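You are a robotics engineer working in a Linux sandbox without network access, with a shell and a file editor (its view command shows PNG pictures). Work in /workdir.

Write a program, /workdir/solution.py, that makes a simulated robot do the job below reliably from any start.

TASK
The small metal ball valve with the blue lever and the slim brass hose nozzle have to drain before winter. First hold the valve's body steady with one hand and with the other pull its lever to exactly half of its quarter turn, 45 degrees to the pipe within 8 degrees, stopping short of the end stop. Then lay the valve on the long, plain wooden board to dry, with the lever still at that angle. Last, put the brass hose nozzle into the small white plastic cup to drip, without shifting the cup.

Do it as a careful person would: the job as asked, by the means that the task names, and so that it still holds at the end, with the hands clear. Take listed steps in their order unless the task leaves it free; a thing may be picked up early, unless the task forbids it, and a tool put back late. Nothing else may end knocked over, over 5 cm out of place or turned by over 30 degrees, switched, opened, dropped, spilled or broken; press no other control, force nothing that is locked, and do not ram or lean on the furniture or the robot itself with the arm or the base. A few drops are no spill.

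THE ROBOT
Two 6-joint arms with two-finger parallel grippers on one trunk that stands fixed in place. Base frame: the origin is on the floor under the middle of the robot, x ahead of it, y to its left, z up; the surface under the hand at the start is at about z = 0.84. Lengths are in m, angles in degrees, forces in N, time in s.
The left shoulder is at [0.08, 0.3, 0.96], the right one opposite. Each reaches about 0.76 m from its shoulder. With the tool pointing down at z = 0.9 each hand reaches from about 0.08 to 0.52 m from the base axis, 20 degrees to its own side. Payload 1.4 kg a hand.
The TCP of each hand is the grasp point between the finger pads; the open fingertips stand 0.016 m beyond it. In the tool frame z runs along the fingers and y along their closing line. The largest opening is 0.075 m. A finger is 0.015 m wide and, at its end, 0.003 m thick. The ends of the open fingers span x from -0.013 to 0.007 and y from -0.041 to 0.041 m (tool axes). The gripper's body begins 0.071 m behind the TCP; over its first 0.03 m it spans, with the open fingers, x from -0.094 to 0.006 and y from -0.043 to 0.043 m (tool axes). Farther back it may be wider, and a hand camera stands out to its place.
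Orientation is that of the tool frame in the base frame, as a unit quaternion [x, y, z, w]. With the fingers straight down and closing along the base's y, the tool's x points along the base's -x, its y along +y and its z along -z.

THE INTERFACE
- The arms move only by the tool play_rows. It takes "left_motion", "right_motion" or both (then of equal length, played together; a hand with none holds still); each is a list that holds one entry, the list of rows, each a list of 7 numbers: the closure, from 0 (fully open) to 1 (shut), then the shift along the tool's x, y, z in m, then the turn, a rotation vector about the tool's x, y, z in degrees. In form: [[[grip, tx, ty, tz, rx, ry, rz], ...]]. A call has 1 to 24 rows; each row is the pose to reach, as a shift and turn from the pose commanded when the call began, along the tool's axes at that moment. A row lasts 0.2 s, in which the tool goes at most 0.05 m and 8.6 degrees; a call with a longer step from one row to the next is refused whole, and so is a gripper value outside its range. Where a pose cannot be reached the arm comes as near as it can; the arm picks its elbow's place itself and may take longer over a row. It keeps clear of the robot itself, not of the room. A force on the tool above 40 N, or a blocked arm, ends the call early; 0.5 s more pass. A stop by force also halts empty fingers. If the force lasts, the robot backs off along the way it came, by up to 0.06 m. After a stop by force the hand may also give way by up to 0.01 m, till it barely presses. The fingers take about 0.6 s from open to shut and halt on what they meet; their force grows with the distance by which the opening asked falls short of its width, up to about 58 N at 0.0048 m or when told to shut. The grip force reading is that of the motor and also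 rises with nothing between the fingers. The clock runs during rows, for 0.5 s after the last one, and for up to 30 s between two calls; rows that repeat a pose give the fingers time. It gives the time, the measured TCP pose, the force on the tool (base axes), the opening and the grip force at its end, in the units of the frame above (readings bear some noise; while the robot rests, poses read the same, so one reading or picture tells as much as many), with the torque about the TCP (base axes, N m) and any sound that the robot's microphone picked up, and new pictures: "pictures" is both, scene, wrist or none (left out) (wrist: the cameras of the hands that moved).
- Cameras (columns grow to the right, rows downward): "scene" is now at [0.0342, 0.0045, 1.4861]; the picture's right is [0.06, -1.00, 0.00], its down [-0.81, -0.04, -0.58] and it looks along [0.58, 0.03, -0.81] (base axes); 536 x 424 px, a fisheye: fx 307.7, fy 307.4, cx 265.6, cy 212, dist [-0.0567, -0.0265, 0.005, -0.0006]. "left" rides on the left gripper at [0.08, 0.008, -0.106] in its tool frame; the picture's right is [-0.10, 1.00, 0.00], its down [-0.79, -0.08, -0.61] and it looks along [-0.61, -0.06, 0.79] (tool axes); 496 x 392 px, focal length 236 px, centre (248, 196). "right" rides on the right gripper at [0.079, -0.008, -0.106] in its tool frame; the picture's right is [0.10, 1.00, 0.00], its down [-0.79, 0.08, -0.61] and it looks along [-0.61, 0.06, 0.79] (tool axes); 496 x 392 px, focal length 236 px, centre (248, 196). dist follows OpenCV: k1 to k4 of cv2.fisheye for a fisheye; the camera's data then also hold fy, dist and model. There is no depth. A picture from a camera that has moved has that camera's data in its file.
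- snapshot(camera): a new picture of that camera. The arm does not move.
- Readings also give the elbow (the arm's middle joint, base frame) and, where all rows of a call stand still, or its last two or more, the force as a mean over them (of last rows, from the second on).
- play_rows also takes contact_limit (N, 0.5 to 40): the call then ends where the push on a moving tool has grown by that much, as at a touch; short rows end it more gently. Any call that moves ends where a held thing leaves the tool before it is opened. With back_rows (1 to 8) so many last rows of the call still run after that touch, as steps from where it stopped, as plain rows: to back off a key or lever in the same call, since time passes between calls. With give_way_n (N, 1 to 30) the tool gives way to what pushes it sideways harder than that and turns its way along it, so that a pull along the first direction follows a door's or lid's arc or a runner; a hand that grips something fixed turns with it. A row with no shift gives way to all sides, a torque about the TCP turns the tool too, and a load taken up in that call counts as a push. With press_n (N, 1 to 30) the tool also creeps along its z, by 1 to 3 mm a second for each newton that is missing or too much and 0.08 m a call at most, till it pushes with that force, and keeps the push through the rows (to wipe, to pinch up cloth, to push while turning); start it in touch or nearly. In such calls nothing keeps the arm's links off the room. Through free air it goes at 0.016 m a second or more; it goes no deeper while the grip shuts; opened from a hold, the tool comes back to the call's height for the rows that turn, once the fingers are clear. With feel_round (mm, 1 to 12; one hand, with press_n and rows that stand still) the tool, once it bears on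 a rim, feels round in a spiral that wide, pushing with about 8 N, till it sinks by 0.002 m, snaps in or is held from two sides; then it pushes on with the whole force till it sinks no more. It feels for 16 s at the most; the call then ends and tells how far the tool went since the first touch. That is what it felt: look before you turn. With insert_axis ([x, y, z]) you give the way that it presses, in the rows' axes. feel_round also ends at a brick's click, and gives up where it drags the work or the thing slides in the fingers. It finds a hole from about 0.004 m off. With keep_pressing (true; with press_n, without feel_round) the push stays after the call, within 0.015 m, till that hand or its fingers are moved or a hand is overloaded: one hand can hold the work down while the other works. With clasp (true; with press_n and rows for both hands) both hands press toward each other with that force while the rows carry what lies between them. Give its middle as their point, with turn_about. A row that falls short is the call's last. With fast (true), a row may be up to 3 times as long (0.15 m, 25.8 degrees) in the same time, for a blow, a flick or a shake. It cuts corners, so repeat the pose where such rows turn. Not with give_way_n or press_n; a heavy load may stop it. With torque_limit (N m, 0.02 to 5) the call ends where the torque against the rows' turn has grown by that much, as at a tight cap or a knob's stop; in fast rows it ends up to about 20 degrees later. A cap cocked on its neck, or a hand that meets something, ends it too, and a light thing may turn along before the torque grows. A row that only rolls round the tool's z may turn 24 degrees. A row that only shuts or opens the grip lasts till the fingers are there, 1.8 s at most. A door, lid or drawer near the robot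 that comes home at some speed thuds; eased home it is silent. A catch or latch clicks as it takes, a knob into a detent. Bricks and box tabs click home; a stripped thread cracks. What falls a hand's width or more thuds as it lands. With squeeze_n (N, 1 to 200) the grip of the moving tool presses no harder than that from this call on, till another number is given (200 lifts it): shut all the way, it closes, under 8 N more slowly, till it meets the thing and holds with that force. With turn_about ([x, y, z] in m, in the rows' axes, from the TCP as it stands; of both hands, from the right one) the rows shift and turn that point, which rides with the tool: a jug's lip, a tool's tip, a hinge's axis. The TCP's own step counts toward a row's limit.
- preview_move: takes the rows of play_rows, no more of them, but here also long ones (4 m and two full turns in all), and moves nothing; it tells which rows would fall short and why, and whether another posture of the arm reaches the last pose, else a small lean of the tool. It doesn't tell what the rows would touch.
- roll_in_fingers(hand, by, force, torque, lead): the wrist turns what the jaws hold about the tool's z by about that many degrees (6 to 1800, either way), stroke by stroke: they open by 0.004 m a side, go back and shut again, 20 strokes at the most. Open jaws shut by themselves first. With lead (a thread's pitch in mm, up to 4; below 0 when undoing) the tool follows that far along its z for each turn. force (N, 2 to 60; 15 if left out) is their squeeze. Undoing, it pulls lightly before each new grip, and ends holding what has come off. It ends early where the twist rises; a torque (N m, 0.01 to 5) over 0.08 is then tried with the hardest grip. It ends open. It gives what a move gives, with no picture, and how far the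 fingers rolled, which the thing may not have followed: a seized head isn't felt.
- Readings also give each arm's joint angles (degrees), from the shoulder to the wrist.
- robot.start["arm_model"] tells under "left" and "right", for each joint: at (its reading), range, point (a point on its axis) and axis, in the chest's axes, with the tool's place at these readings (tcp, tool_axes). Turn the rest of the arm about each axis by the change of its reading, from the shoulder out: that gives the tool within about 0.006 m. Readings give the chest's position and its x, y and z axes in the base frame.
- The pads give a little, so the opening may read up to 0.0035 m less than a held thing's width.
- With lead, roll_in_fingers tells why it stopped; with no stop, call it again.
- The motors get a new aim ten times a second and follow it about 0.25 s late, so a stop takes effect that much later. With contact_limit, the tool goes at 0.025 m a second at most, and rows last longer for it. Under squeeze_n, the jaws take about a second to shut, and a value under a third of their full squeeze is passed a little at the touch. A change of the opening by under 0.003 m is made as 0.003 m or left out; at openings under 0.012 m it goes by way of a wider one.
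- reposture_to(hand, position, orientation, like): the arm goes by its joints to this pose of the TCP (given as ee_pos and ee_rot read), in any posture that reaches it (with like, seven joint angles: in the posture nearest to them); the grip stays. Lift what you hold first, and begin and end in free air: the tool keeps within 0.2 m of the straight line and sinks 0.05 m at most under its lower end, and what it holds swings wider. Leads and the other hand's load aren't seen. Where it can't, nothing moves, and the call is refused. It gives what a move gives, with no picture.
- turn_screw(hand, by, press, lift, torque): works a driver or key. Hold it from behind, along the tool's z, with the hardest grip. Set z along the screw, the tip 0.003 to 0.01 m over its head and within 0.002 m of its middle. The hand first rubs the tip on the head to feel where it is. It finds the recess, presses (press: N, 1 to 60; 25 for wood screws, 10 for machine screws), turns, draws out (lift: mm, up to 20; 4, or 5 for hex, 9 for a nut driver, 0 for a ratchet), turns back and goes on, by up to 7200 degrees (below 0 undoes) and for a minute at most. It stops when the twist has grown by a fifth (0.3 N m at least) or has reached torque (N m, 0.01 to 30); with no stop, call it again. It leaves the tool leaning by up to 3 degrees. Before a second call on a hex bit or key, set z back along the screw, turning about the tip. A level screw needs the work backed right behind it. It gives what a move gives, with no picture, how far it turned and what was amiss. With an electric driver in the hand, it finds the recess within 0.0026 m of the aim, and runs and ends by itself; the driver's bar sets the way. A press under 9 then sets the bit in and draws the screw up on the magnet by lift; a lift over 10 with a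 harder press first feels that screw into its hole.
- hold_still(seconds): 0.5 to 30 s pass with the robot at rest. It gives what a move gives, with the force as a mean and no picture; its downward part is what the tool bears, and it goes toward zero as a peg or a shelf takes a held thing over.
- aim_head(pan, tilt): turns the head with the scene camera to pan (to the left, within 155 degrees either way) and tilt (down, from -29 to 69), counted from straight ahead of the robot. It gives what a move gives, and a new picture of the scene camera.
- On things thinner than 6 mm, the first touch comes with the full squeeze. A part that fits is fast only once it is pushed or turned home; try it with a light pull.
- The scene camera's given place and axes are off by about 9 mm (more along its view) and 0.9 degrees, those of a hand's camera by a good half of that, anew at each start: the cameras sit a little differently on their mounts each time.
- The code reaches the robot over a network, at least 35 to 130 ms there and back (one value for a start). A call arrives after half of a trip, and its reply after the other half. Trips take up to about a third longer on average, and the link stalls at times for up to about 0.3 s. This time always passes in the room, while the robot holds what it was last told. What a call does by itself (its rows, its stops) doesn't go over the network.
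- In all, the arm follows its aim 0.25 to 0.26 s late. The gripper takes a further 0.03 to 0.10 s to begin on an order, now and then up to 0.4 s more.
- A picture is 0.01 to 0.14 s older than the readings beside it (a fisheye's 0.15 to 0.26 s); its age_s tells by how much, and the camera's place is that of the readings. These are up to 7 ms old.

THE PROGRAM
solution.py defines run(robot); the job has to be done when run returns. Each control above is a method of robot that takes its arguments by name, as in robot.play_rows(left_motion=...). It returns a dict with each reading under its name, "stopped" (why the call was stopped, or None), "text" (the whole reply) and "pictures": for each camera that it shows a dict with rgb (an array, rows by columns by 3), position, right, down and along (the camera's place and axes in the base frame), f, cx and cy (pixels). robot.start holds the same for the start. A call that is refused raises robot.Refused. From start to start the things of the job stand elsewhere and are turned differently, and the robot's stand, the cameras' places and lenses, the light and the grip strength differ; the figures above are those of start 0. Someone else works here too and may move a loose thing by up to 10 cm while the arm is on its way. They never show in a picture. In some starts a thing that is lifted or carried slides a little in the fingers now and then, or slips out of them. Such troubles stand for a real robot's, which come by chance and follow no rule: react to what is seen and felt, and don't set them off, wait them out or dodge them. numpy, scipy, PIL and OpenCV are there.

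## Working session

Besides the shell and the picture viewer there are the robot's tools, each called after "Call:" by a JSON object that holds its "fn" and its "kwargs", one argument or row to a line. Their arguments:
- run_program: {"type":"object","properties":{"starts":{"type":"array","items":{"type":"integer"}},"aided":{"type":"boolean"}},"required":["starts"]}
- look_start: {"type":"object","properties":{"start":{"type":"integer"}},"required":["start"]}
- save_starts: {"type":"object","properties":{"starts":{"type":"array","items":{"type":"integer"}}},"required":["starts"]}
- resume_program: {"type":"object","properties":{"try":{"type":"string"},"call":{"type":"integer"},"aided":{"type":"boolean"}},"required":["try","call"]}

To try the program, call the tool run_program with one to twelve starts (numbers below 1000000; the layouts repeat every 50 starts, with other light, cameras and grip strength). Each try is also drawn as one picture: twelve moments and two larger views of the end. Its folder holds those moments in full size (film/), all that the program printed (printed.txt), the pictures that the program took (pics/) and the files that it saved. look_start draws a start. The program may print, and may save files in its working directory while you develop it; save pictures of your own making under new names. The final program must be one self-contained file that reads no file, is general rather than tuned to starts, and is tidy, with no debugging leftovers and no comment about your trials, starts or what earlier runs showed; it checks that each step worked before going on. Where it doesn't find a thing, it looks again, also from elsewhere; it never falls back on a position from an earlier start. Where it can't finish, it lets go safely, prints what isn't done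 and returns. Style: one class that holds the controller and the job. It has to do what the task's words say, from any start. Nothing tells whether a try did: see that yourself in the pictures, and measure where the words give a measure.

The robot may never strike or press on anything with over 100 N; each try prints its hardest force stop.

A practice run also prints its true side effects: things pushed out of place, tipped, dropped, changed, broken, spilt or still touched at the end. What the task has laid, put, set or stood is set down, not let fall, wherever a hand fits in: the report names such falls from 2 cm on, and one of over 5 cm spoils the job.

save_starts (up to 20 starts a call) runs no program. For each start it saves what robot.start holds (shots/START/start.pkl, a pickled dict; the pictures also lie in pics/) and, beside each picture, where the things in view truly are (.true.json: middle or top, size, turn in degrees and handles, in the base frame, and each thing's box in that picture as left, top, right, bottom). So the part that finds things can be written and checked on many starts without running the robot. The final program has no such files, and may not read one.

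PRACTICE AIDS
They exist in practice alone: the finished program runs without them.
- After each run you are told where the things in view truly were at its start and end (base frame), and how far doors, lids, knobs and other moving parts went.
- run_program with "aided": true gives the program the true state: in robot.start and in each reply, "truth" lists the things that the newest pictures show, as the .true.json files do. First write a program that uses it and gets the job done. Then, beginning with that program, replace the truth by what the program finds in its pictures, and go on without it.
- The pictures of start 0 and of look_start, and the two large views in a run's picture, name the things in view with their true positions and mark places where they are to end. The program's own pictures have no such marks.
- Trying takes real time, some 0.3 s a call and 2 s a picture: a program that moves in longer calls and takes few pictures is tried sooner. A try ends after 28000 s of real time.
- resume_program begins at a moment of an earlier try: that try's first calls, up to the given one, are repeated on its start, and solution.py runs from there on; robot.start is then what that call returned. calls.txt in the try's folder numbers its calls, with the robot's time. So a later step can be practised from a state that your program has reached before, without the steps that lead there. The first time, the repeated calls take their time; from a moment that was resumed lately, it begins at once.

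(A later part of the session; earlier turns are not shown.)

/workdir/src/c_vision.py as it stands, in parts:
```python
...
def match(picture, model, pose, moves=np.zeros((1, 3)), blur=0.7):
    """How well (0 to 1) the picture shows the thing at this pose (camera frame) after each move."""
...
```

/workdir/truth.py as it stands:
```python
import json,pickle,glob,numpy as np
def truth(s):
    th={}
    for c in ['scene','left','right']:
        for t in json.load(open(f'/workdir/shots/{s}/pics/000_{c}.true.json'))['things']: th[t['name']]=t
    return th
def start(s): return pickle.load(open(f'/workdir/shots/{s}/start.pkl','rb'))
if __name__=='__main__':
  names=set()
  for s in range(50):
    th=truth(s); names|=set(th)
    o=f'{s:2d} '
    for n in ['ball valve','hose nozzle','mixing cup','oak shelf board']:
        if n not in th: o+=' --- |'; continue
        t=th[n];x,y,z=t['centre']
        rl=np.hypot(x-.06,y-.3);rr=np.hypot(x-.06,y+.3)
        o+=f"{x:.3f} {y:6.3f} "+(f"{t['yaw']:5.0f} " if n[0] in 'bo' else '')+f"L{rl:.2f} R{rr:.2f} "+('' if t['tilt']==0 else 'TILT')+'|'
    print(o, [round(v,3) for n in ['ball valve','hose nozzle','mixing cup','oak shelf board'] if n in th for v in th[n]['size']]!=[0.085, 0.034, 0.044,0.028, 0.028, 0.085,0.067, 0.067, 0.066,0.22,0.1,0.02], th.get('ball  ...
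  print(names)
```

```bash
cd /workdir; sed -n 330,700p src/e_job.py
```

```text
        return min(options, key=lambda option: option.cost)

    def choose_nudge(self):
        """Cost, and first and last pose (valve's frame), of the push that best frees the valve for a grasp."""
        valve, options = self.things["valve"], []
        for end, side, stroke in product((-1, 1), (-1, 1), (0.028, 0.042)):
            heading, tilt = grid(range(0, 360, 10), (36, 42, 48))
            ahead = tool(heading, 90)[:, :3, 2]
            hands = frame(-0.003 * ahead) @ tool(heading, tilt)
            contact = 0.018 + 0.008 * abs(ahead[:, 1])
            paths = np.stack([shift(0.033 * end, side * (contact + gap), 0.023) @ hands
                              for gap in (0.013, -stroke)], 1)
            moves = valve @ np.concatenate([paths, shift(z=0.05) @ paths[:, :1]], 1)
            cost = self.burden("right", moves, 0, skip=("valve",))
            cost += HOPELESS * ((side * ahead[:, 1] > 0.2) | (end * ahead[:, 0] > 0.4))
            pivot = shift(x=-0.015 * end)
            turned = valve @ pivot @ turn("z", -end * side * np.degrees(np.arctan(stroke / 0.048))) @ inv(pivot)
            room = min(distance_to(name, pose, apply(turned, self.model("valve")["corners"])).min()
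                       for name, pose in self.things.items() if name != "valve")
            later = 1.5 + strain(room / 0.02) + self.choose_grasp("valve", turned).cost
            options.append((cost.min() + later, paths[cost.argmin()]))
        return min(options, key=lambda option: option[0])

    def choose_entry(self, hand, hold):
        """Cost and the hand's poses (above, inside; cup's frame) for standing the nozzle in the cup."""
        heading, lean = grid(range(-90, 91, 10), range(-15, 16, 5))
        ahead = turn("z", -bearing(inv(hold)[:3, 2]))
        above, inside = (shift(z=z) @ turn("z", heading) @ shift(x=-slope / 3000) @ turn("y", slope) @ ahead @ inv(hold)
                         for z, slope in ((0.086, lean), (0.005, np.maximum(lean, 0.4 * lean))))
        cup = frame(self.things["cup"][:3, 3])
        moves = np.stack([shift(z=0.025) @ cup @ above, cup @ inside], 1)
        cost = self.burden(hand, moves, 0.035, skip=("cup", "nozzle")) + (lean / 15) ** 2
        k = cost.argmin()
        return cost[k], above[k], inside[k]

    def choose_spot(self):
        """A pose on bare table for the load, from which it can be taken well."""
        load, picture = self.load, self.overview
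        x, y = grid(np.arange(0.4, 0.66, 0.025), np.arange(-0.3, 0.15, 0.03))
        patches = apply(shift(x, y, TABLE), block(*[np.linspace(-0.05, 0.05, 7)] * 2, [0]))
        colours = sample(picture["lab"], project(picture, apply(inv(picture["pose"]), patches)))
        odd = norm(colours - np.median(colours, axis=(0, 1)), axis=-1) > 20
        ground = 2 * odd.mean(1) + 10 * (colours[..., 0] < 45).mean(1)
        index, yaw = grid(np.flatnonzero(ground < ground.min() + 1), range(0, 360, 10))
        spots = shift(x[index], y[index], TABLE) @ turn("z", yaw) @ load.rest
        puts = self.put(spots)
        moves = np.stack([puts, shift(z=0.05) @ puts, puts @ shift(z=-0.05)], 1)
        room = np.min([distance_to(name, pose, spots[:, :3, 3]) for name, pose in self.things.items()], 0)
        cost = self.burden(load.hand, moves, 0.045, skip=(load.name,)) + ground[index] + 2 * strain(room / 0.08)
        cost += 2 * norm(puts[:, :3, 3] - self.pose(load.hand)[:3, 3], axis=1)
        best = (np.inf, None)
        for k in np.argsort(cost)[:900]:
            if cost[k] < best[0]:
                best = min(best, (cost[k] + self.choose_grasp(load.name, spots[k]).cost, k))
        return spots[best[1]]

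    def choose_posture(self):
        """Pose in which the right hand holds the valve so that the left can work the lever."""
        left = np.array([*(turn("z", -angle) @ PINCH for angle in (-5, 25, 58)),
                         PINCH @ shift(z=-0.07), turn("z", -LEVER_GOAL) @ PINCH @ shift(z=-0.06)])
        random = np.random.default_rng(0)
        low, high = np.array([0.42, -0.15, 0.88, 50, -35, -180]), np.array([0.56, 0.12, 1.05, 130, 35, 180])
        draws = random.uniform(low, high, (4000, 6))
        for narrowing in (0.1, 0.05, 0.03, 0.015, 0):
            poses = frame(draws[:, :3], Rotation.from_euler("ZYX", draws[:, 3:], degrees=True).as_matrix())
            right = poses @ inv(self.load.hold)
            room = np.min([norm(draws[:, :2] - self.things[name][:2, 3], axis=1) for name in ("nozzle", "cup")], 0)
            cost = (self.burden("right", np.stack([right, shift(z=0.03) @ right], 1), self.width("right"))
                    + self.burden("left", shift(z=-0.015) @ poses[:, None] @ left, 0.04)
                    + strain(room / 0.15) + 4 * draws[:, 2] - 3 * draws[:, 0])
            draws = np.repeat(draws[np.argsort(cost)[:10]], 40, axis=0)
            draws = (draws + narrowing * (high - low) * random.normal(size=draws.shape)).clip(low, high)
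        return poses[cost.argmin()]

    def choose_rest(self):
        """Pose for the valve on the board's middle line that leaves room to fetch the nozzle."""
        options, yaw = [], np.arange(0, 360, 10)
        for along in (0, -0.03, 0.03, -0.05, 0.05):
            rests = self.things["board"] @ shift(along, 0, BOARD_TOP - TABLE) @ turn("z", yaw) @ self.load.rest
            puts = self.put(rests)
            moves = np.stack([puts, shift(z=0.06) @ puts, puts @ shift(z=-0.05)], 1)
            cost = self.burden("right", moves, 0.045, skip=("board",)) + 0.3 * np.sin(np.radians(yaw)) ** 2
            self.things["valve"] = rests[cost.argmin()]
            self.entry_costs.clear()
            later = self.choose_grasp("nozzle", self.things["nozzle"]).cost
            options.append((cost.min() + later + 6 * abs(along), self.things.pop("valve")))
        return min(options, key=lambda option: option[0])[1]

    # ------------------------------------------------------------ taking and setting down

    def check_hold(self):
        """Measures how the load sits in the fingers, in which it may have sagged or slid."""
        load = self.load
        picture = self.look(load.hand, load.name)
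        guesses = picture["tool"] @ load.hold
        if load.name == "valve":
            sag, roll = grid(range(-8, 33, 8), (0,) if load.rest[2, 2] > 0.9 else (-25, 0, 25))
            guesses = picture["tool"] @ turn("y", sag) @ load.hold @ rolled(roll)
        seen = self.sight(picture, load.name, guesses, 0.008, (0.003, 0.003, 0.005, 4, 4, 4), least=0.15)
        load.hold = inv(picture["tool"]) @ seen

    def put(self, rests):
        """The hand's poses that bring the load to rest; a valve that has sagged much stays askew."""
        load = self.load
        hands = shift(z=load.level) @ rests @ inv(load.hold)
        if load.name != "valve":
            return hands
        eased = hands @ turn("y", (np.degrees(np.arccos(-hands[..., 2, 2])) - 54).clip(0))
        corners = apply(load.hold, self.model("valve")["corners"])
        return shift(z=apply(hands, corners)[..., 2].min(-1) - apply(eased, corners)[..., 2].min(-1)) @ eased

    def nudge(self, path):
        """Turns the valve on the table by pushing one of its ends with the shut fingers."""
        self.closure["right"] = 1.0
        self.travel("right", shift(z=0.06) @ self.things["valve"] @ path[0])
        valve = self.sight(self.look("right"), "valve", self.things["valve"], 0.03)
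        self.settle("right", valve @ path[0], 0.004)
        valve = self.sight(self.look("right"), "valve", valve)
        self.settle("right", valve @ path[0], 0.003)
        self.glide("right", valve @ path[1], step=0.004)
        self.glide("right", shift(z=0.01) @ valve @ path[0])
        self.glide("right", shift(z=0.06) @ self.pose("right"))

    def take(self, grasp):
        """Closes in on a thing by sight, grips it and lifts it."""
        name, hand, seen = grasp.name, grasp.hand, self.things[grasp.name]
        self.closure[hand] = 1 - grasp.opening / WIDEST
        self.travel(hand, shift(z=0.015) @ seen @ grasp.pose @ shift(z=-0.055))
        for back in (0.025, 0, 0):
            seen = self.sight(self.look(hand), name, seen, 0.025)
            self.things[name] = self.grounded(name, seen)
            self.settle(hand, seen @ grasp.pose @ shift(z=-back), 0.003)
        self.grip(hand, 0)
        if not 0.011 < self.width(hand) < 0.031:
            raise RuntimeError(f"the fingers missed the {name}")
        self.load, grasp.origin, grasp.width = grasp, self.pose(hand), self.width(hand)
        grasp.level = self.middle(name, seen)[2] - self.middle(name, self.things.pop(name))[2]
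        self.glide(hand, shift(z=0.05) @ self.pose(hand), step=0.008)
        self.check_hold()

    def pick(self, name):
        """Takes a thing up, or only turns it where that makes for a much better grasp."""
        grasp = self.choose_grasp(name, self.things[name])
        self.closure[grasp.hand] = 0.0
        self.view(grasp.hand, name, bearing((self.things[name] @ grasp.pose)[:3, 2]))
        grasp = self.choose_grasp(name, self.things[name])
        if name == "valve" and grasp.cost > DETOUR + 1.5 and self.things[name][2, 2] > 0.5:
            cost, path = self.choose_nudge()
            if cost < grasp.cost:
                return self.nudge(path)
        if grasp.cost > HOPELESS:
            raise RuntimeError(f"the {name} is out of reach")
        self.park("left" if grasp.hand == "right" else "right")
        self.take(grasp)

    def fetch(self, name):
        """Gets a thing into a grasp that suits the job, setting it down on the way if need be."""
        for _ in range(5):
            if not self.load:
                self.pick(name)
            if self.load and self.load.direct:
                return
            if self.load:
                spot = self.choose_spot()
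                self.carry(spot)
                self.set_down(spot)
            self.survey(name)
        raise RuntimeError(f"no good grasp of the {name} was found")

    def carry(self, rest):
        """Brings the load a little above a pose."""
        self.travel(self.load.hand, shift(z=0.045) @ self.put(rest))
        self.check_hold()
        self.settle(self.load.hand, shift(z=0.03) @ self.put(rest), 0.006)

    def set_down(self, rest):
        load = self.load
        self.lower(self.put(rest))
        self.things[load.name] = self.pose(load.hand) @ load.hold
        self.let_go(load.hand, 0.024)

    def let_go(self, hand, wider, back=0.05):
        """Opens the fingers, at first just enough for a load to settle between them, and withdraws."""
        width = self.width(hand)
        if self.holds(hand):
            self.load = None
            self.grip(hand, width + 0.005)
        self.grip(hand, width + wider)
        self.glide(hand, shift(z=0.03) @ self.pose(hand) @ shift(z=-back), step=0.01)

    def recover(self, keep):
        """After a mishap: frees the hands, except (with keep) one that still holds its load well."""
        self.reading = self.robot.hold_still(seconds=0.5)
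        if self.load and self.width(self.load.hand) < 0.005:
            self.load = None
        if self.load:
            keep = keep and self.width(self.load.hand) > self.load.width - 0.003
            self.load.width = self.width(self.load.hand)
        for hand in SIDE:
            if not self.holds(hand):
                if self.pose(hand)[2, 3] < 1.0:
                    self.let_go(hand, max(0, 0.04 - self.width(hand)))
                self.park(hand)
        if self.load and not keep:
            hand, origin = self.load.hand, self.load.origin
            if norm((self.pose(hand) - origin)[:2, 3]) > 0.03:
                self.travel(hand, shift(z=0.05) @ origin)
            self.lower(origin)
            self.let_go(hand, 0.024)

    # ------------------------------------------------------------ the lever

    def read_lever(self, valve):
        """Views the valve from its front end and measures the lever. Returns the valve's pose."""
        self.settle("left", valve @ PINCH @ shift(z=-0.055), 0.006)
        picture = self.look("left", "valve")
        pose = inv(picture["pose"]) @ self.sight(picture, "valve", valve, 0.03)
        self.lever = LEVER_GOAL
        for span, step in ((51, 6), (6, 2), (2, 1)):
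            angles = range(self.lever - span, self.lever + span + 1, step)
            fits = [refine(picture, shape("valve", angle), pose, pose, TIGHT, (3, 2, 1.2)) for angle in angles]
            best = np.argmax([match(picture, shape("valve", angle), fit)[0] for angle, fit in zip(angles, fits)])
            pose, self.lever = fits[best], angles[best]
        return picture["pose"] @ pose

    def pull_lever(self, valve, lift, slack):
        """Pinches the lever, swings it about the stem to the goal, and lets go of it."""
        pinch = turn("z", -self.lever) @ shift(z=lift) @ PINCH
        self.settle("left", valve @ pinch @ shift(z=-0.055), 0.006)
        for back in (0.025, 0):
            self.settle("left", valve @ pinch @ shift(z=-back))
            valve = self.sight(self.look("left", "valve"), "valve", valve)
        self.settle("left", valve @ pinch)
        self.grip("left", 0)
        if 0.011 < self.width("left") < 0.017:
            way = LEVER_GOAL - self.lever
            end = way + slack * np.sign(way)
            angles = np.r_[np.linspace(0, end, int(abs(end) / 3) + 2)[1:], end, np.linspace(end, way, 3)]
            self.play("left", valve @ turn("z", -angles) @ inv(valve) @ self.pose("left"))
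            self.lever = LEVER_GOAL
        self.grip("left", 0.034)
        self.glide("left", self.pose("left") @ shift(z=-0.055))
        return valve

    def set_lever(self):
        valve = self.choose_posture()
        self.travel("right", valve @ inv(self.load.hold))
        self.settle("right", valve @ inv(self.load.hold), 0.006)
        self.closure["left"] = 1 - 0.04 / WIDEST
        self.travel("left", valve @ PINCH @ shift(z=-0.1))
        valve, slack = self.read_lever(valve), 3
        for lift in (0, 0.003, -0.003, 0.005, -0.005):
            wanted = LEVER_GOAL - self.lever
            if abs(wanted) <= 3:
                break
            valve = self.read_lever(self.pull_lever(valve, lift, slack))
            slack = np.clip(slack + (LEVER_GOAL - self.lever) * np.sign(wanted), 1, slack + 5)
        if abs(self.lever - LEVER_GOAL) > 5:
            raise RuntimeError("the lever does not come to its angle")
        self.glide("left", self.pose("left") @ shift(z=-0.04))
        self.park("left")

    # ------------------------------------------------------------ the steps

    def lay_valve(self):
        rest = self.choose_rest()
        self.carry(rest)
        self.confirm("board")
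        self.set_down(rest)
        self.things["valve"] = self.grounded("valve", self.find("right", "valve", 0.03))
        if self.things["valve"][2, 3] < TABLE + 0.015:
            raise RuntimeError("the valve is not on the board")

    def drain_valve(self):
        self.survey("board", "valve", "nozzle", "cup")
        self.fetch("valve")
        self.set_lever()
        self.lay_valve()

    def stand_nozzle(self):
        hand = self.load.hand
        self.view(hand, "cup", bearing(self.choose_entry(hand, self.load.hold)[1][:3, 2]))
        self.check_hold()
        cup = frame(self.things["cup"][:3, 3])
        _, above, inside = self.choose_entry(hand, self.load.hold)
        self.travel(hand, shift(z=0.01) @ cup @ above)
        self.confirm("cup")
        for goal in (above, shift(z=0.04) @ inside):
            self.settle(hand, cup @ goal, 0.004)
            with suppress(RuntimeError):  # little of the cup shows from here
                seen = self.sight(self.look(hand), "cup", cup, 0.012, (0.006, 0.006, 0.01, 3, 3, 1))
                cup = frame(apply(seen, [0, 0, 0.06])) @ shift(z=-0.06)
            if (self.pose(hand) - cup @ goal)[2, 3] > 0.025:
                raise RuntimeError("the nozzle does not go into the cup")
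        self.lower(cup @ inside)
        self.things["nozzle"] = self.pose(hand) @ self.load.hold
        self.let_go(hand, 0.014, back=0)

    def drain_nozzle(self):
        if not self.load and self.nozzle_in_cup():
            return
        self.survey("nozzle", "cup")
        self.fetch("nozzle")
        self.stand_nozzle()
        if not self.nozzle_in_cup():
            raise RuntimeError("the nozzle is not in the cup")

    def attempt(self, step):
        """Tries a step until it works. Returns what went wrong if it never does."""
        for number in range(8):
            try:
                return step()
            except (RuntimeError, self.robot.Refused) as error:
                trouble = error
            self.mishaps += 1
            for _ in range(3):
                with suppress(RuntimeError, self.robot.Refused):
                    self.recover(keep=number % 2 == 0)
                    break
        return trouble

    def run(self):
        steps = {"checking the cameras": self.calibrate,
                 "setting the lever and laying the valve on the board": self.drain_valve,
                 "putting the nozzle into the cup": self.drain_nozzle}
        for number, step in enumerate(steps.values()):
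            trouble = self.attempt(step)
            if trouble:
                print(f"Not done: {'; '.join(list(steps)[number:])} ({trouble}).")
                return
        print("Done.")


def run(robot):
    Job(robot).run()
```

```bash
cd /workdir; cat dev/build.sh dev/dbg.py dev/edit.py dev/sum.py; ls dev runs
```

```text
#!/bin/bash
# dev/build.sh [debug file]
cd /workdir; cat src/a_head.py src/b_shapes.py src/c_vision.py src/d_arm.py src/e_job.py "$@" > solution.py


# ======== development logging ========
import pickle, time, traceback
_STACK = []; _LOG = open('log.txt', 'w'); _REC = []; _depth = [0]; _JOB = []
def _p(*a): print('  ' * _depth[0] + ' '.join(map(str, a)), file=_LOG, flush=True)
def _s(x):
    if isinstance(x, np.ndarray) and x.shape == (4, 4):
        return '[%d %d %d|%d %d %d]' % (*np.round(x[:3, 3] * 1000), *np.round(Rotation.from_matrix(x[:3, :3]).as_euler('ZYX', degrees=True)))
    if isinstance(x, np.ndarray): return str(np.round(x, 3).tolist()) if x.size < 8 else 'arr'
    if isinstance(x, dict): return '{}'
    if isinstance(x, SimpleNamespace): return '<%s %s c%.2f o%d %s %s>' % (x.name, x.hand, x.cost, x.opening * 1000, 'D' if x.direct else '-', _s(x.pose))
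    if isinstance(x, (tuple, list)): return '(' + ' '.join(map(_s, x)) + ')'
    if isinstance(x, float): return '%.3f' % x
    return str(x)
def _wrap(name, quiet=False):
    f = getattr(Job, name, None)
    if f is None: return
    def g(self, *a, **k):
        _JOB[:] = [self]
        if not quiet: _p('>', name, *map(_s, a), 't=%.0f' % self.reading['t'], '#%d' % _N[0]); _depth[0] += 1
        _STACK.append(name)
        try: r = f(self, *a, **k)
        except Exception as e:
            if not getattr(e, '_told', 0): _p('! %s: %r' % ('/'.join(_STACK), e)); e._told = 1
            raise
        finally:
            _STACK.pop()
            if not quiet: _depth[0] -= 1
        if name in ('settle', 'travel'):
            _p(name, a[0][0], _s(a[1]), 'miss', np.round((self.pose(a[0]) - a[1])[:3, 3] * 1000).astype(int).tolist(), 'clear %d' % (1000 * self.clearance(a[0], self.pose(a[0]), self.width(a[0]))), '#%d' % _N[0])
        elif name == 'grip': _p('grip', a[0][0], self.width(a[0]))
        elif name == 'calibrate': _p('mount', *[np.round(m * 1000, 1) for m in self.mount_error.values()])
        elif name == 'check_hold': _p('hold', _s(inv(self.load.hold)), self.width(self.load.hand))
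        elif name == 'read_lever': _p('lever', self.lever)
        elif name == 'survey': _p(*[n + _s(t) for n, t in self.things.items()])
        elif name == 'view': _p('head_error', _s(self.head_error), _s(self.things[a[1]]))
        elif name == 'choose_grasp':
            if not _busy[0]: _p(name, _s(r))
        elif r is not None: _p('=', name, _s(r))
        return r
    setattr(Job, name, g)
_busy = [0]; _N = [0]
def _mute(name):
    f = getattr(Job, name, None)
    if f is None: return
    def g(self, *a, **k):
        _busy[0] += 1
        try: return f(self, *a, **k)
        finally: _busy[0] -= 1
    setattr(Job, name, g)
for _n in 'choose_spot choose_rest choose_nudge'.split(): _mute(_n)
for _n in 'survey view pick take nudge set_down lower set_lever pull_lever lay_valve drain_valve drain_nozzle stand_nozzle recover confirm nozzle_in_cup'.split(): _wrap(_n)
for _n in 'calibrate settle travel grip check_hold read_lever choose_grasp choose_spot choose_rest choose_posture choose_nudge'.split(): _wrap(_n, True)
_search = search
def search(picture, model, poses, *a, **k):
    score, pose = _search(picture, model, poses, *a, **k)
    _REC.append(dict(pic={k: v for k, v in picture.items() if k not in ('lab', 'slopes', 'colour', 'free')}, free=picture['free'].astype(bool), name=model['name'],
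                     lever=_JOB[0].lever if _JOB else 0, where=list(_STACK), poses=poses if len(poses) < 40 else None, args=a, pose=pose, score=score))
    mid = model['middle']; near = min(poses, key=lambda T: norm(apply(T, mid) - apply(pose, mid)) + norm(T[:3, :3] - pose[:3, :3]) / 20)
    _p('fit%d' % (len(_REC) - 1), model['name'], '%.2f' % score, _s(pose), 'd', np.round((apply(pose, mid) - apply(poses[len(poses) // 2] if len(poses) < 40 else near, mid)) * 1000).astype(int).tolist())
    return score, pose
class _Robot:
    def __init__(self, robot): self._r = robot; self.start = robot.start; self.Refused = robot.Refused; self._seen = {}
    def __getattr__(self, name):
        def call(**k):
            r = getattr(self._r, name)(**k); _N[0] += 1
            for l in r['text'].split('\n'):
                if 'short' in l or 'sound' in l.lower() or 'heard' in l: _p('~', l[:150])
            if r.get('stopped'): _p('~ STOP', r['stopped'])
            if name == 'play_rows' and _depth[0] and _TRACE[0]:
                h = 'left' if 'left_motion' in k else 'right'; _p('.', np.round(np.array(r[h + '_ee_pos']) * 1000, 1).tolist())
            for t in r.get('truth', []):
                n = t['name']
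                if n in ('ball valve', 'ball valve lever', 'hose nozzle', 'mixing cup', 'oak shelf board'):
                    v = t['now'] if 'now' in t else (t['centre'], t['yaw'], t['tilt'])
                    if self._seen.get(n) != v: _p('   TRUE', n, v); self._seen[n] = v
            return r
        return call
_TRACE = [0]
_lower = Job.lower
def _lower2(self, *a, **k):
    _TRACE[0] = 1
    try: return _lower(self, *a, **k)
    finally: _TRACE[0] = 0
Job.lower = _lower2
_run = run
def run(robot):
    try: _run(_Robot(robot))
    except Exception: _p(traceback.format_exc()[-700:]); print(traceback.format_exc()[-300:])
    finally: pickle.dump(_REC, open('rec.pkl', 'wb'))
import re
def sub(path, old, new, count=1):
    p='/workdir/src/'+path; s=open(p).read()
    assert old in s, old[:60]
    open(p,'w').write(s.replace(old,new,count))
def method(name, text, path='e_job.py', indent='    '):
    """replace a whole def"""
    p='/workdir/src/'+path; s=open(p).read()
    m=re.search(r'^%sdef %s\(.*?(?=^\n*%s(def |# ---|@)|^\n*(def |class |# ---)|\Z)'%(indent,name,indent), s, re.S|re.M)
    assert m, name
    open(p,'w').write(s[:m.start()]+text.strip('\n')+'\n'+s[m.end():] if text else s[:m.start()]+s[m.end():].lstrip('\n'))
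# python3 dev/sum.py 020 -> one block per try
import sys,glob,re,ast,numpy as np
for pat in sys.argv[1:]:
  for d in sorted(glob.glob(f'/workdir/runs/{pat}*')):
    L=open(d+'/log.txt').read().split('\n'); T={}; T0={}; ev=[]; low=None; sc={}; prev={}
    for i,l in enumerate(L):
        s=l.strip(); m=re.match(r'TRUE (.*?) ([\(\-\d].*)',s)
        if m:
            n=m[1]; v=ast.literal_eval(m[2]); T[n]=v; T0.setdefault(n,v)
        elif s.startswith('> lower'): low=1
        elif s.startswith('grip') and low: low=None; ev.append('rel(%s)'%before)
        elif s.startswith('!'): ev.append('\n   '+s[:110].replace('RuntimeError','')+'\n  ')
        elif s.startswith('~'): ev.append('~'+re.sub(r'.*\(row \d+: ','',s)[:45])
        elif s.startswith('lever'): ev.append('L%s/%s'%(s.split()[1],T.get('ball valve lever')))
        elif s.startswith('> take'): g=s.split(); ev.append('take:%s,%s,%s,%s,%s'%(g[2][1],g[3][0],g[4],g[5],g[6])); cur='ball valve' if 'valve' in g[2] else 'hose nozzle'
        elif s.startswith('hold'): g=re.findall(r'-?[\d.]+',s); ev.append('h[%s %s %s|%s w%.1f t%s]'%(g[0],g[1],g[2],g[4],float(g[6])*1000,T.get(cur,[0,0,'?'])[2]))
        elif s.startswith('> nudge'): ev.append('NUDGE')
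        elif s.startswith('fit'):
            g=s.split(); sc.setdefault(g[1][0],[]).append(float(g[2]))
        if low and s.startswith('.'): 
            nx=[x for x in L[i+1:i+4] if 'TRUE '+cur+' (' in x and not any('grip' in y for y in L[i+1:L.index(x,i+1)+1]) ]
            v=T.get(cur); before='z%s t%s'%(v[0][2],v[2]) if v else '?'
    cup=np.hypot(*(np.array(T['mixing cup'][0])-T0['mixing cup'][0])[:2])*1000 if 'mixing cup' in T else -1
    P=open(d+'/printed.txt').read().strip()[-120:]
    print(d.split('/')[-1],P,'cup %.0f'%cup,'min',{k:min(v) for k,v in sc.items()},[l for l in L if l.startswith('mount')][:1]); print('  ',' '.join(ev))
dev:
b1.py
b2.py
b3.py
b4.py
build.sh
c1.py
c2.py
c3.py
c4.py
c5.py
dbg.py
e1.py
e10.py
e2.py
e3.py
e4.py
e5.py
e6.py
e7.py
e8.py
e9.py
edit.py
f1.py
fits.py
full.py
h1.py
j1.py
j2.py
lay.py
lib0.py
mont.py
n1.py
n2.py
n3.py
p1.py
r1.py
s1.py
s2.py
src_v1
sum.py
t1.py
t2.py
t3.py
t4.py
t5.py
v1.py
v2.py
v3.py
vis0.py

runs:
002_start1
005_start6
006_start20
007_start20
008_start0
008_start25
009_start20
010_start20
011_start20
012_start2
013_start3
014_start3
015_start3
016_start3
016_start9
017_start9
018_start9
019_start3
019_start9
020_start0
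020_start1
020_start4
020_start5
020_start7
020_start9
021_start7
025_start13
```

```bash
cd /workdir; cp -r src dev/src_v2; cat dev/p1.py dev/s1.py dev/b4.py dev/fits.py dev/full.py; python3 truth.py | head -60
```

```text
import sys,time; sys.path.insert(0,'/workdir')
from truth import *
for f in ('a_head','b_shapes','c_vision','d_arm','e_job'): exec(open(f'/workdir/src/{f}.py').read())
N={'valve':'ball valve','nozzle':'hose nozzle','cup':'mixing cup','board':'oak shelf board'}
class R: pass
def job(s):
    r=R(); r.start=start(s); j=Job(r); th=truth(s)
    j.things={k:shift(*th[n]['centre'][:2],.84)@turn('z',th[n]['yaw'] if k in('valve','board') else 0) for k,n in N.items()}
    j.overview=prepare(r.start['pictures']['scene']); j.reading=dict(r.start); return j
def desc(j,o):
    g=j.things[o.name]@o.pose; z=g[:3,2]
    return f"{o.cost:.1f} {o.hand[0]} {'D' if o.direct else '-'} h{bearing(z):.0f} t{np.degrees(np.arccos(-z[2])):.0f} o{o.opening*1000:.0f} cl{j.clearance(o.hand,g,o.opening,(o.name,))*1000:.0f}"
def hold(j,o):
    j.reading[o.hand+'_ee_pos']=(j.things[o.name]@o.pose)[:3,3]; j.reading[o.hand+'_gripper_width']=.025; j.load=o; del j.things[o.name]
def plan(j,name):
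    out=''
    for k in range(4):
        o=j.choose_grasp(name,j.things[name]); out+=desc(j,o); hold(j,o)
        if o.direct: break
        sp=j.choose_spot(); j.things[name]=j.grounded(name,sp); j.load=None; out+=f" >{sp[0,3]:.2f},{sp[1,3]:.2f}> "
    if name=='valve' and o.direct:
        H=j.choose_posture(); out+=f" H{H[:3,3].round(2).tolist()}{Rotation.from_matrix(H[:3,:3]).as_euler('ZYX',degrees=True).round().astype(int).tolist()}".replace(', ',',')
        j.things['valve']=j.choose_rest(); j.entry_costs.clear()
    elif o.direct: out+=f" e{j.choose_entry(o.hand,o.hold)[0]:.1f}"
    j.load=None
    return out
if __name__=='__main__':
  for s in map(int,sys.argv[1:]):
    j=job(s); t0=time.time(); out=f'{s:2d} '+plan(j,'valve')+' | '; keep=dict(j.things); out+=plan(j,'nozzle')+f' {time.time()-t0:.0f}s'
    t0=time.time(); j.things=keep; j.things['nozzle']=keep['nozzle']@turn('z',s*77)@fallen('nozzle',0)[0]
    print(out,'\n     lying:',plan(j,'nozzle'),f'{time.time()-t0:.0f}s',flush=True)
# python3 dev/s1.py name [variant] : true and false scores of the head search on the saved starts
import sys; A=sys.argv[1:]; sys.argv=sys.argv[:1]
exec(open('/workdir/dev/p1.py').read())
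name=A[0]
if len(A)>1: exec(A[1]); shape.cache_clear()
rows=[]
for s in range(100):
    j=job(s); T=j.things[name]; j.things={}
    class Rb:
        def snapshot(self,camera): return j.reading
    j.robot=Rb(); p=j.look('scene'); M=j.model(name)
    sc,P=search_table(p,M,j.rests(name),j.support)
    err=(j.middle(name,P)-j.middle(name,T))[:2]*1000 if P is not None else np.array([999,999])
    px=project(p,apply(inv(p['pose'])@(P if norm(err)<60 else T),M['corners'])).round().astype(np.int32)
    q=dict(p,colour=dict(p['colour'])); c=q['colour'][name]=q['colour'][name].copy(); cv2.fillConvexPoly(c,cv2.convexHull(px),0); cv2.polylines(c,[cv2.convexHull(px)],True,0,7)
    fs,F=search_table(q,M,j.rests(name),j.support)
    yaw=(bearing(P[:3,0])-bearing(T[:3,0])+90)%180-90 if P is not None else 0
    rows.append((s,sc,fs,*err,yaw))
r=np.array(rows); np.save(f'/tmp/s1_{name}.npy',r); ok=norm(r[:,3:5],axis=1)<60
print(name,A[1:],'wrong',r[~ok,0],'true pct',np.percentile(r[ok,1],[0,5,25,50]).round(2),'false pct',np.percentile(r[:,2],[50,90,100]).round(2))
print('  worst',[(int(a[0]),round(a[1],2),round(a[2],2)) for a in r[np.argsort(r[:,1]/(r[:,2]+.01))[:8]].tolist()])
# python3 dev/b4.py "variant code" ... : board search with variants
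import sys,pickle; V=sys.argv[1:]; sys.argv=sys.argv[:1]
exec(open('/workdir/dev/b1.py').read().rsplit('if __name__',1)[0])
SRC=open('/workdir/src/c_vision.py').read()
Q=pickle.load(open('/tmp/boards.pkl','rb'))
for v in V:
    src=SRC.replace("    score, pose = max(((match","    FITS[:]=[(match(picture,model,f)[0],picture['pose']@f) for f in fits]\n    score, pose = max(((match"); FITS=[]
    TINT['board']=np.float32([-1.5,1.5,.7])
    def rep(a,b):
        global src; assert a in src,a; src=src.replace(a,b)
    exec(v); exec(src); shape.cache_clear(); rows=[]; t0=time.time()
    for s in Q:
        j,p,T=shot(s); M=shape('board'); p['free']=cv2.erode(p['free'],np.ones((15,15))); p['colour']['board']*=p['free']
        search_table(p,M,j.rests('board'),j.support); T=shift(*Q[s][:2,3],.84)@turn('z',bearing(T[:3,0]))
        near=lambda P: norm((P-T)[:2,3])<.04 and abs((bearing(P[:3,0])-bearing(T[:3,0])+90)%180-90)<15
        far=lambda P: norm((P-T)[:2,3])>.055
        tr=max([(a,P) for a,P in FITS if near(P)] or [(0,T)],key=lambda x:x[0]); fa=max([a for a,P in FITS if far(P)] or [0])
        rows.append((s,tr[0],fa,abs((bearing(tr[1][:3,0])-bearing(T[:3,0])+90)%180-90)))
    r=np.array(rows); print(v[:150],'\n  wrong',r[r[:,1]<r[:,2],0],'true',np.percentile(r[:,1],[2,10,50]).round(2),'false',np.percentile(r[:,2],[50,90,100]).round(2),'ratio',np.percentile(r[:,1]/(r[:,2]+.01),[2,10,50]).round(2),'yaw',np.percentile(r[:,3],[50,95]).round(1),'%.0fs'%(time.time()-t0),flush=True)
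# python3 dev/fits.py run idx... -> overlay montage
import sys,pickle,glob; sys.path.insert(0,'/workdir')
for f in ('a_head','b_shapes','c_vision'): exec(open(f'/workdir/src/{f}.py').read())
def load(run): return pickle.load(open(glob.glob(f'/workdir/runs/*{run}*')[0]+'/rec.pkl','rb'))
def pic(r):
    p=prepare(r['pic']); p['pose']=r['pic']['pose']; p['free']=r['free'].astype(np.float32); return p
def tile(r,label,pose=None,W=380,H=380):
    p=pic(r); M=shape(r['name'],r['lever'] if r['name']=='valve' else 0); T=inv(p['pose'])@(r['pose'] if pose is None else pose)
    u=outline(p,M,T)[1]; c=(u.min(0)+u.max(0))/2; k=min(5,W/max(60,1.5*np.ptp(u,axis=0).max())); k=max(k,.8)
    c=c.clip([W/k/3,H/k/3],[p['rgb'].shape[1]-W/k/3,p['rgb'].shape[0]-H/k/3])
    A=np.array([[k,0,W/2-k*c[0]],[0,k,H/2-k*c[1]]]); rgb=p['rgb'].copy(); rgb[...,1][~r['free']]//=2; rgb[...,1][~r['free']]+=40
    im=cv2.warpAffine(rgb,A,(W,H),flags=cv2.INTER_CUBIC)
    for q in u*k+A[:,2]: cv2.circle(im,(int(q[0]*16),int(q[1]*16)),16,(255,0,255),-1,cv2.LINE_AA,4)
    cv2.putText(im,label,(3,15),0,.5,(255,0,0),1,16); return im[...,::-1]
def sheet(t,cols=4):
    cols=min(cols,len(t)); t+=[t[0]*0]*(-len(t)%cols); cv2.imwrite('/workdir/pics/m.png',np.vstack([np.hstack(t[i:i+cols]) for i in range(0,len(t),cols)]))
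if __name__=='__main__':
    t=[]
    for a in sys.argv[1:]:
        if '_' in a: R=load(a); run=a
        else: t.append(tile(R[int(a)],f"{run} {a} {R[int(a)]['score']:.2f}"))
    sheet(t)
# python3 dev/full.py run idx... -> whole pictures with the fit
import sys; sys.argv=sys.argv; exec(open('/workdir/dev/fits.py').read().split("if __name__")[0])
t=[]
for a in sys.argv[1:]:
    if '_' in a: R=load(a); run=a; continue
    r=R[int(a)]; p=pic(r); M=shape(r['name'],r['lever'] if r['name']=='valve' else 0)
    im=p['rgb'].copy(); im[...,1][~r['free']]//=2; im=np.ascontiguousarray(im)
    for q in outline(p,M,inv(p['pose'])@r['pose'])[1]: cv2.circle(im,(int(q[0]),int(q[1])),0,(255,0,255),-1)
    if r['poses'] is not None:
        for q in outline(p,M,inv(p['pose'])@r['poses'][len(r['poses'])//2])[1]: cv2.circle(im,(int(q[0]),int(q[1])),0,(0,255,0),-1)
    im=cv2.resize(im,(536,424)); cv2.putText(im,f"{run} {a} {r['score']:.2f}",(3,15),0,.5,(255,0,0),1,16); t.append(im[...,::-1])
sheet(t,3)
 0 0.577 -0.099   -89 L0.65 R0.55 |0.578  0.022 L0.59 R0.61 |0.571  0.130 L0.54 R0.67 |0.432 -0.077  -127 L0.53 R0.43 | False [0.84, 0.884]
 1 0.617 -0.078    20 L0.67 R0.60 |0.709  0.034 L0.70 R0.73 |0.610  0.083 L0.59 R0.67 |0.456  0.076    62 L0.45 R0.55 | False [0.84, 0.884]
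 2 0.536 -0.154  -141 L0.66 R0.50 |0.595  0.069 L0.58 R0.65 |0.696  0.148 L0.65 R0.78 |0.470  0.064   -77 L0.47 R0.55 | False [0.84, 0.884]
 3 0.552 -0.052     2 L0.60 R0.55 |0.510  0.132 L0.48 R0.62 |0.569  0.242 L0.51 R0.74 |0.400  0.153    74 L0.37 R0.57 | False [0.84, 0.884]
 4 0.545 -0.069    50 L0.61 R0.54 |0.738 -0.109 L0.79 R0.70 |0.620  0.061 L0.61 R0.67 |0.428  0.065  -172 L0.44 R0.52 | False [0.84, 0.884]
 5 0.455 -0.019  -112 L0.51 R0.48 |0.627  0.151 L0.59 R0.72 |0.533  0.230 L0.48 R0.71 |0.410  0.208   -86 L0.36 R0.62 | False [0.84, 0.884]
 6 0.455 -0.150  -105 L0.60 R0.42 |0.609 -0.082 L0.67 R0.59 |0.638  0.050 L0.63 R0.68 |0.430  0.002   166 L0.48 R0.48 | False [0.84, 0.884]
 7 0.590 -0.078  -145 L0.65 R0.57 |0.577  0.022 L0.59 R0.61 |0.572  0.205 L0.52 R0.72 |0.442  0.145    94 L0.41 R0.59 | False [0.84, 0.884]
 8 0.655 -0.067  -112 L0.70 R0.64 |0.630  0.136 L0.59 R0.72 |0.623  0.046 L0.62 R0.66 |0.475  0.099    98 L0.46 R0.58 | False [0.84, 0.884]
 9 0.495 -0.063    94 L0.57 R0.50 |0.591  0.060 L0.58 R0.64 |0.637  0.173 L0.59 R0.75 |0.454  0.144   105 L0.42 R0.59 | False [0.84, 0.884]
10 0.528 -0.040    81 L0.58 R0.54 |0.702  0.117 L0.67 R0.77 |0.621  0.075 L0.60 R0.67 |0.453  0.141   -71 L0.42 R0.59 | False [0.84, 0.884]
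11 0.532 -0.087   101 L0.61 R0.52 |0.633  0.078 L0.61 R0.69 |0.527  0.153 L0.49 R0.65 |0.370  0.074   -86 L0.38 R0.49 | False [0.84, 0.884]
12 0.587 -0.053   -49 L0.63 R0.58 |0.637  0.022 L0.64 R0.66 |0.628  0.172 L0.58 R0.74 |0.458  0.151    97 L0.42 R0.60 | False [0.84, 0.884]
13 0.678  0.009   -97 L0.68 R0.69 |0.713  0.083 L0.69 R0.76 |0.700  0.194 L0.65 R0.81 |0.464  0.101   136 L0.45 R0.57 | False [0.84, 0.884]
14 0.594 -0.086   120 L0.66 R0.58 |0.622  0.004 L0.64 R0.64 |0.568  0.202 L0.52 R0.71 |0.498  0.093  -178 L0.48 R0.59 | False [0.84, 0.884]
15 0.521 -0.153  -142 L0.65 R0.48 |0.570  0.051 L0.57 R0.62 |0.580  0.125 L0.55 R0.67 |0.434  0.108   -72 L0.42 R0.55 | False [0.84, 0.884]
16 0.584 -0.123   177 L0.67 R0.55 |0.644  0.000 L0.66 R0.66 |0.601  0.095 L0.58 R0.67 |0.460  0.033   -90 L0.48 R0.52 | False [0.84, 0.884]
17 0.580 -0.082   -53 L0.65 R0.56 |0.667  0.040 L0.66 R0.70 |0.578  0.188 L0.53 R0.71 |0.385  0.046    78 L0.41 R0.47 | False [0.84, 0.884]
18 0.613 -0.140    94 L0.71 R0.58 |0.693  0.114 L0.66 R0.76 |0.573  0.118 L0.54 R0.66 |0.479 -0.077  -102 L0.56 R0.47 | False [0.84, 0.884]
19 0.500 -0.101   -78 L0.60 R0.48 |0.566 -0.060 L0.62 R0.56 |0.560  0.140 L0.52 R0.67 |0.464  0.041  -178 L0.48 R0.53 | False [0.84, 0.884]
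20 0.513 -0.108    55 L0.61 R0.49 |0.664 -0.053 L0.70 R0.65 |0.621  0.173 L0.58 R0.73 |0.471  0.032  -173 L0.49 R0.53 | False [0.84, 0.884]
21 0.567  0.005   -29 L0.59 R0.59 |0.636  0.079 L0.62 R0.69 |0.606  0.226 L0.55 R0.76 |0.417  0.184    27 L0.38 R0.60 | False [0.84, 0.884]
22 0.645 -0.135   -68 L0.73 R0.61 |0.617 -0.055 L0.66 R0.61 |0.698  0.000 L0.71 R0.71 |0.494  0.078    27 L0.49 R0.58 | False [0.84, 0.884]
23 0.550 -0.150  -159 L0.67 R0.51 |0.611 -0.015 L0.63 R0.62 |0.609  0.119 L0.58 R0.69 |0.427  0.020   -99 L0.46 R0.49 | False [0.84, 0.884]
24 0.545  0.035   -33 L0.55 R0.59 |0.666 -0.060 L0.70 R0.65 |0.616  0.183 L0.57 R0.74 |0.421  0.080   -90 L0.42 R0.52 | False [0.84, 0.884]
25 0.573 -0.068   104 L0.63 R0.56 |0.734  0.093 L0.71 R0.78 |0.701  0.194 L0.65 R0.81 |0.478  0.094   176 L0.47 R0.57 | False [0.84, 0.884]
26 0.586 -0.125    42 L0.68 R0.55 |0.531  0.053 L0.53 R0.59 |0.591  0.145 L0.55 R0.69 |0.408  0.076   -83 L0.41 R0.51 | False [0.84, 0.884]
27 0.538 -0.153  -157 L0.66 R0.50 |0.654 -0.090 L0.71 R0.63 |0.561  0.027 L0.57 R0.60 |0.439  0.047    86 L0.46 R0.51 | False [0.84, 0.884]
28 0.476 -0.166   -33 L0.62 R0.44 |0.574  0.050 L0.57 R0.62 |0.643  0.166 L0.60 R0.75 |0.452  0.073    73 L0.45 R0.54 | False [0.84, 0.884]
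29 0.508 -0.209   156 L0.68 R0.46 |0.554 -0.031 L0.59 R0.56 |0.570  0.136 L0.54 R0.67 |0.441  0.054    97 L0.45 R0.52 | False [0.84, 0.884]
30 0.522 -0.177   -82 L0.66 R0.48 |0.628 -0.090 L0.69 R0.61 |0.639  0.158 L0.60 R0.74 |0.427  0.034    99 L0.45 R0.50 | False [0.84, 0.884]
31 0.466 -0.101    23 L0.57 R0.45 |0.618  0.109 L0.59 R0.69 |0.520  0.130 L0.49 R0.63 |0.410  0.076   -90 L0.42 R0.51 | False [0.84, 0.884]
32 0.500 -0.073   -30 L0.58 R0.50 |0.630  0.086 L0.61 R0.69 |0.596  0.014 L0.61 R0.62 |0.443  0.107    78 L0.43 R0.56 | False [0.84, 0.884]
33 0.531 -0.193   -91 L0.68 R0.48 |0.680 -0.095 L0.74 R0.65 |0.606  0.091 L0.58 R0.67 |0.377 -0.029    64 L0.46 R0.42 | False [0.84, 0.884]
34 0.547 -0.124  -179 L0.65 R0.52 |0.626  0.072 L0.61 R0.68 |0.552  0.113 L0.53 R0.64 |0.378  0.049  -142 L0.41 R0.47 | False [0.84, 0.884]
35 0.651 -0.061   172 L0.69 R0.64 |0.550  0.155 L0.51 R0.67 |0.611  0.233 L0.56 R0.77 |0.409  0.092   122 L0.41 R0.52 | False [0.84, 0.884]
36 0.531 -0.087   107 L0.61 R0.52 |0.617  0.042 L0.61 R0.65 |0.656  0.200 L0.60 R0.78 |0.453  0.113   112 L0.44 R0.57 | False [0.84, 0.884]
37 0.578 -0.148  -160 L0.68 R0.54 |0.618  0.007 L0.63 R0.64 |0.590  0.079 L0.57 R0.65 |0.389  0.030  -106 L0.43 R0.47 | False [0.84, 0.884]
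38 0.466 -0.137  -105 L0.60 R0.44 |0.514  0.038 L0.52 R0.57 |0.511  0.110 L0.49 R0.61 |0.369  0.080   -90 L0.38 R0.49 | False [0.84, 0.884]
39 0.575 -0.036    55 L0.61 R0.58 |0.541  0.054 L0.54 R0.60 |0.555  0.255 L0.50 R0.74 |0.442  0.031   -88 L0.47 R0.51 | False [0.84, 0.884]
40 0.540 -0.118  -122 L0.64 R0.51 |0.712 -0.109 L0.77 R0.68 |0.673  0.141 L0.63 R0.76 |0.493  0.090   -77 L0.48 R0.58 | False [0.84, 0.884]
41 0.532 -0.140  -147 L0.65 R0.50 |0.615  0.016 L0.62 R0.64 |0.665  0.105 L0.64 R0.73 |0.460  0.050   -90 L0.47 R0.53 | False [0.84, 0.884]
42 0.580 -0.068   -87 L0.64 R0.57 |0.661 -0.002 L0.67 R0.67 |0.582  0.045 L0.58 R0.63 |0.392  0.008    74 L0.44 R0.45 | False [0.84, 0.884]
43 0.559 -0.123  -154 L0.65 R0.53 |0.626 -0.012 L0.65 R0.64 |0.654  0.144 L0.61 R0.74 |0.436 -0.008   -83 L0.49 R0.48 | False [0.84, 0.884]
44 0.521 -0.114  -126 L0.62 R0.50 |0.594 -0.074 L0.65 R0.58 |0.602  0.149 L0.56 R0.70 |0.473  0.014   179 L0.50 R0.52 | False [0.84, 0.884]
45 0.569 -0.073   -84 L0.63 R0.56 |0.626 -0.067 L0.67 R0.61 |0.589  0.128 L0.56 R0.68 |0.454  0.022    95 L0.48 R0.51 | False [0.84, 0.884]
46 0.462 -0.059   122 L0.54 R0.47 |0.682  0.043 L0.67 R0.71 |0.622  0.167 L0.58 R0.73 |0.416  0.142  -148 L0.39 R0.57 | False [0.84, 0.884]
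47 0.574 -0.163    11 L0.69 R0.53 |0.586 -0.108 L0.67 R0.56 |0.456  0.165 L0.42 R0.61 |0.444 -0.074    88 L0.54 R0.45 | False [0.84, 0.884]
48 0.619 -0.191   -68 L0.74 R0.57 |0.690 -0.027 L0.71 R0.69 |0.600  0.141 L0.56 R0.70 |0.490 -0.040    99 L0.55 R0.50 | False [0.84, 0.884]
49 0.608 -0.088    64 L0.67 R0.59 |0.594  0.059 L0.59 R0.64 |0.586  0.184 L0.54 R0.71 |0.392 -0.031   -93 L0.47 R0.43 | False [0.84, 0.884]
{'waxing brush', 'spray bottle', 'mixing cup', 'hose nozzle', 'tin of paste wax', 'spray bottle trigger', 'ball valve lever', 'chore list', 'ball valve', 'trailer hubcap', 'wheel cloth', 'sanding block', 'oak shelf board'}
```

View /workdir/start0/pics/000_scene.png

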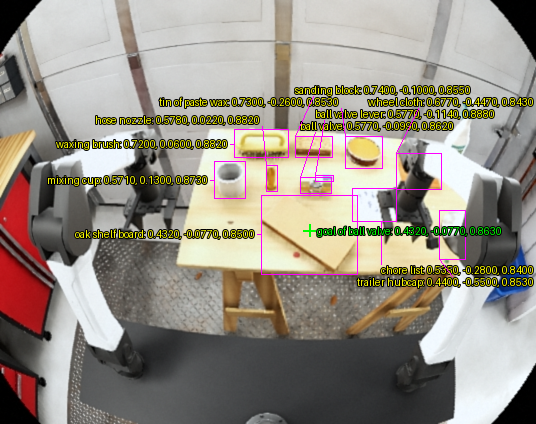

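```bash
cd /workdir; grep -h "~" runs/02*/log.txt | sed 's/^ *//' | cut -c1-220 | sort | uniq -c | sort -rn | head -14; ls runs/020_start7; cat dev/e10.py | head -50; cat dev/b1.py
```

```text
      2 ~ right hand out of reach, approached as far as the arm can: row 1 (row 1: the arm is stretched; short by 0.009 m and 0.0 degrees)
      2 ~ right hand out of reach, approached as far as the arm can: row 1 (row 1: the arm is stretched; short by 0.006 m and 0.0 degrees)
      2 ~ left hand out of reach, approached as far as the arm can: row 6 (row 6: joint 4 at its end (1 is at the shoulder); short by 0.008 m and 2.0 degrees)
      2 ~ left hand out of reach, approached as far as the arm can: row 6 (row 6: joint 4 at its end (1 is at the shoulder); short by 0.007 m and 2.0 degrees)
      2 ~ left hand out of reach, approached as far as the arm can: row 1 (row 1: the arm can't take that pose from this posture; short by 0.006 m and 3.0 degre
      2 ~ left hand out of reach, approached as far as the arm can: row 1 (row 1: joint 6 at its end (1 is at the shoulder); short by 0.006 m and 3.0 degrees)
      2 ~ left hand out of reach, approached as far as the arm can: row 1 (row 1: joint 6 at its end (1 is at the shoulder); short by 0.005 m and 5.0 degrees)
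      2 ~ left hand out of reach, approached as far as the arm can: row 1 (row 1: joint 6 at its end (1 is at the shoulder); short by 0.004 m and 3.0 degrees)
      1 ~ right hand out of reach, approached as far as the arm can: row 9 (row 9: the arm can't take that pose from this posture; short by 0.011 m and 1.0 degr
      1 ~ right hand out of reach, approached as far as the arm can: row 8 (row 8: the arm can't take that pose from this posture; short by 0.011 m and 1.0 degr
      1 ~ right hand out of reach, approached as far as the arm can: row 8 (row 8: joint 4 at its end (1 is at the shoulder); short by 0.01 m and 0.0 degrees)
      1 ~ right hand out of reach, approached as far as the arm can: row 7 (row 7: joint 4 at its end (1 is at the shoulder); short by 0.027 m and 3.0 degrees)
      1 ~ right hand out of reach, approached as far as the arm can: row 6 (row 6: joint 4 at its end (1 is at the shoulder); short by 0.01 m and 3.0 degrees)
      1 ~ right hand out of reach, approached as far as the arm can: row 6 (row 6: joint 4 at its end (1 is at the shoulder); short by 0.009 m and 2.0 degrees)
calls.txt
film
film.png
log.txt
pics
printed.txt
rec.pkl
solution.py

def run(robot):
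    j=Job(robot)
    for h in SIDE: j.park(h)
    for aim in ((0,42),(0,25),(0,10),(0,60),(-30,42),(30,42)):
        robot.aim_head(pan=aim[0],tilt=aim[1])
    for h,s in SIDE.items():
        j.travel(h,shift(.4,.15*s,1.08)@tool(-25*s,25)); robot.snapshot(camera=h); j.park(h)
import sys; A=sys.argv[1:]; sys.argv=sys.argv[:1]
exec(open('/workdir/dev/p1.py').read())
def shot(s):
    j=job(s); T=j.things['board']; j.things={}
    class Rb:
        def snapshot(self,camera): return j.reading
    j.robot=Rb(); return j,j.look('scene'),T
def top(p,img,z=.86,step=.003):
    X,Y=np.meshgrid(np.arange(.8,.25,-step),np.arange(.36,-.3,-step),indexing='ij')
    return sample(img,project(p,apply(inv(p['pose']),np.stack([X,Y,0*X+z],-1).reshape(-1,3)).reshape(*X.shape,3)))
if __name__=='__main__':
    rows=[]
    for s in map(int,A):
        j,p,T=shot(s); rgb=top(p,p['rgb']); lab=top(p,cv2.GaussianBlur(p['lab'],(0,0),1)); ref=np.median(lab[50:130,60:200].reshape(-1,3),0); d=lab-ref
        g=lambda x,k: cv2.cvtColor(np.uint8((128+x*k).clip(0,255)),cv2.COLOR_GRAY2RGB)
        r=np.hstack([rgb,g(-d[...,0],8),g(d[...,1],12),g(d[...,2],8)]); cv2.putText(r,str(s),(3,15),0,.5,(255,0,0),1,16); rows.append(r[...,::-1])
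    h=len(rows)//2; cv2.imwrite('/workdir/pics/m.png',np.hstack([np.vstack(rows[:h]),np.vstack(rows[h:])]))
```

```bash
cd /workdir; python3 - <<'E'
import glob,re,ast,numpy as np
for d in sorted(glob.glob('runs/*')):
    try: L=open(d+'/log.txt').read().split('\n')
    except: continue
    T={}; out=[]; last=''
    for l in L:
        s=l.strip(); m=re.match(r'TRUE (.*?) ([\(].*)',s)
        if m:
            v=ast.literal_eval(m[2]); n=m[1]
            if n in T and abs(v[0][2]-T[n][0][2])<.002 and np.hypot(*(np.array(v[0])-T[n][0])[:2])>.02 and v[0][2]<.885: out.append((n,np.round((np.array(v[0])-T[n][0])[:2]*1000).tolist(),v[1]-T[n][1],last[:25]))
            T[n]=v
        elif s.startswith('>'): last=s
    print(d,out)
E
```

```text
runs/013_start3 []
runs/014_start3 []
runs/016_start3 []
runs/016_start9 []
runs/019_start3 []
runs/019_start9 []
runs/020_start0 [('ball valve', [67.0, -38.0], -19.0, '> take <valve right c3.12')]
runs/020_start1 []
runs/020_start4 []
runs/020_start5 []
runs/020_start7 []
runs/020_start9 []
```

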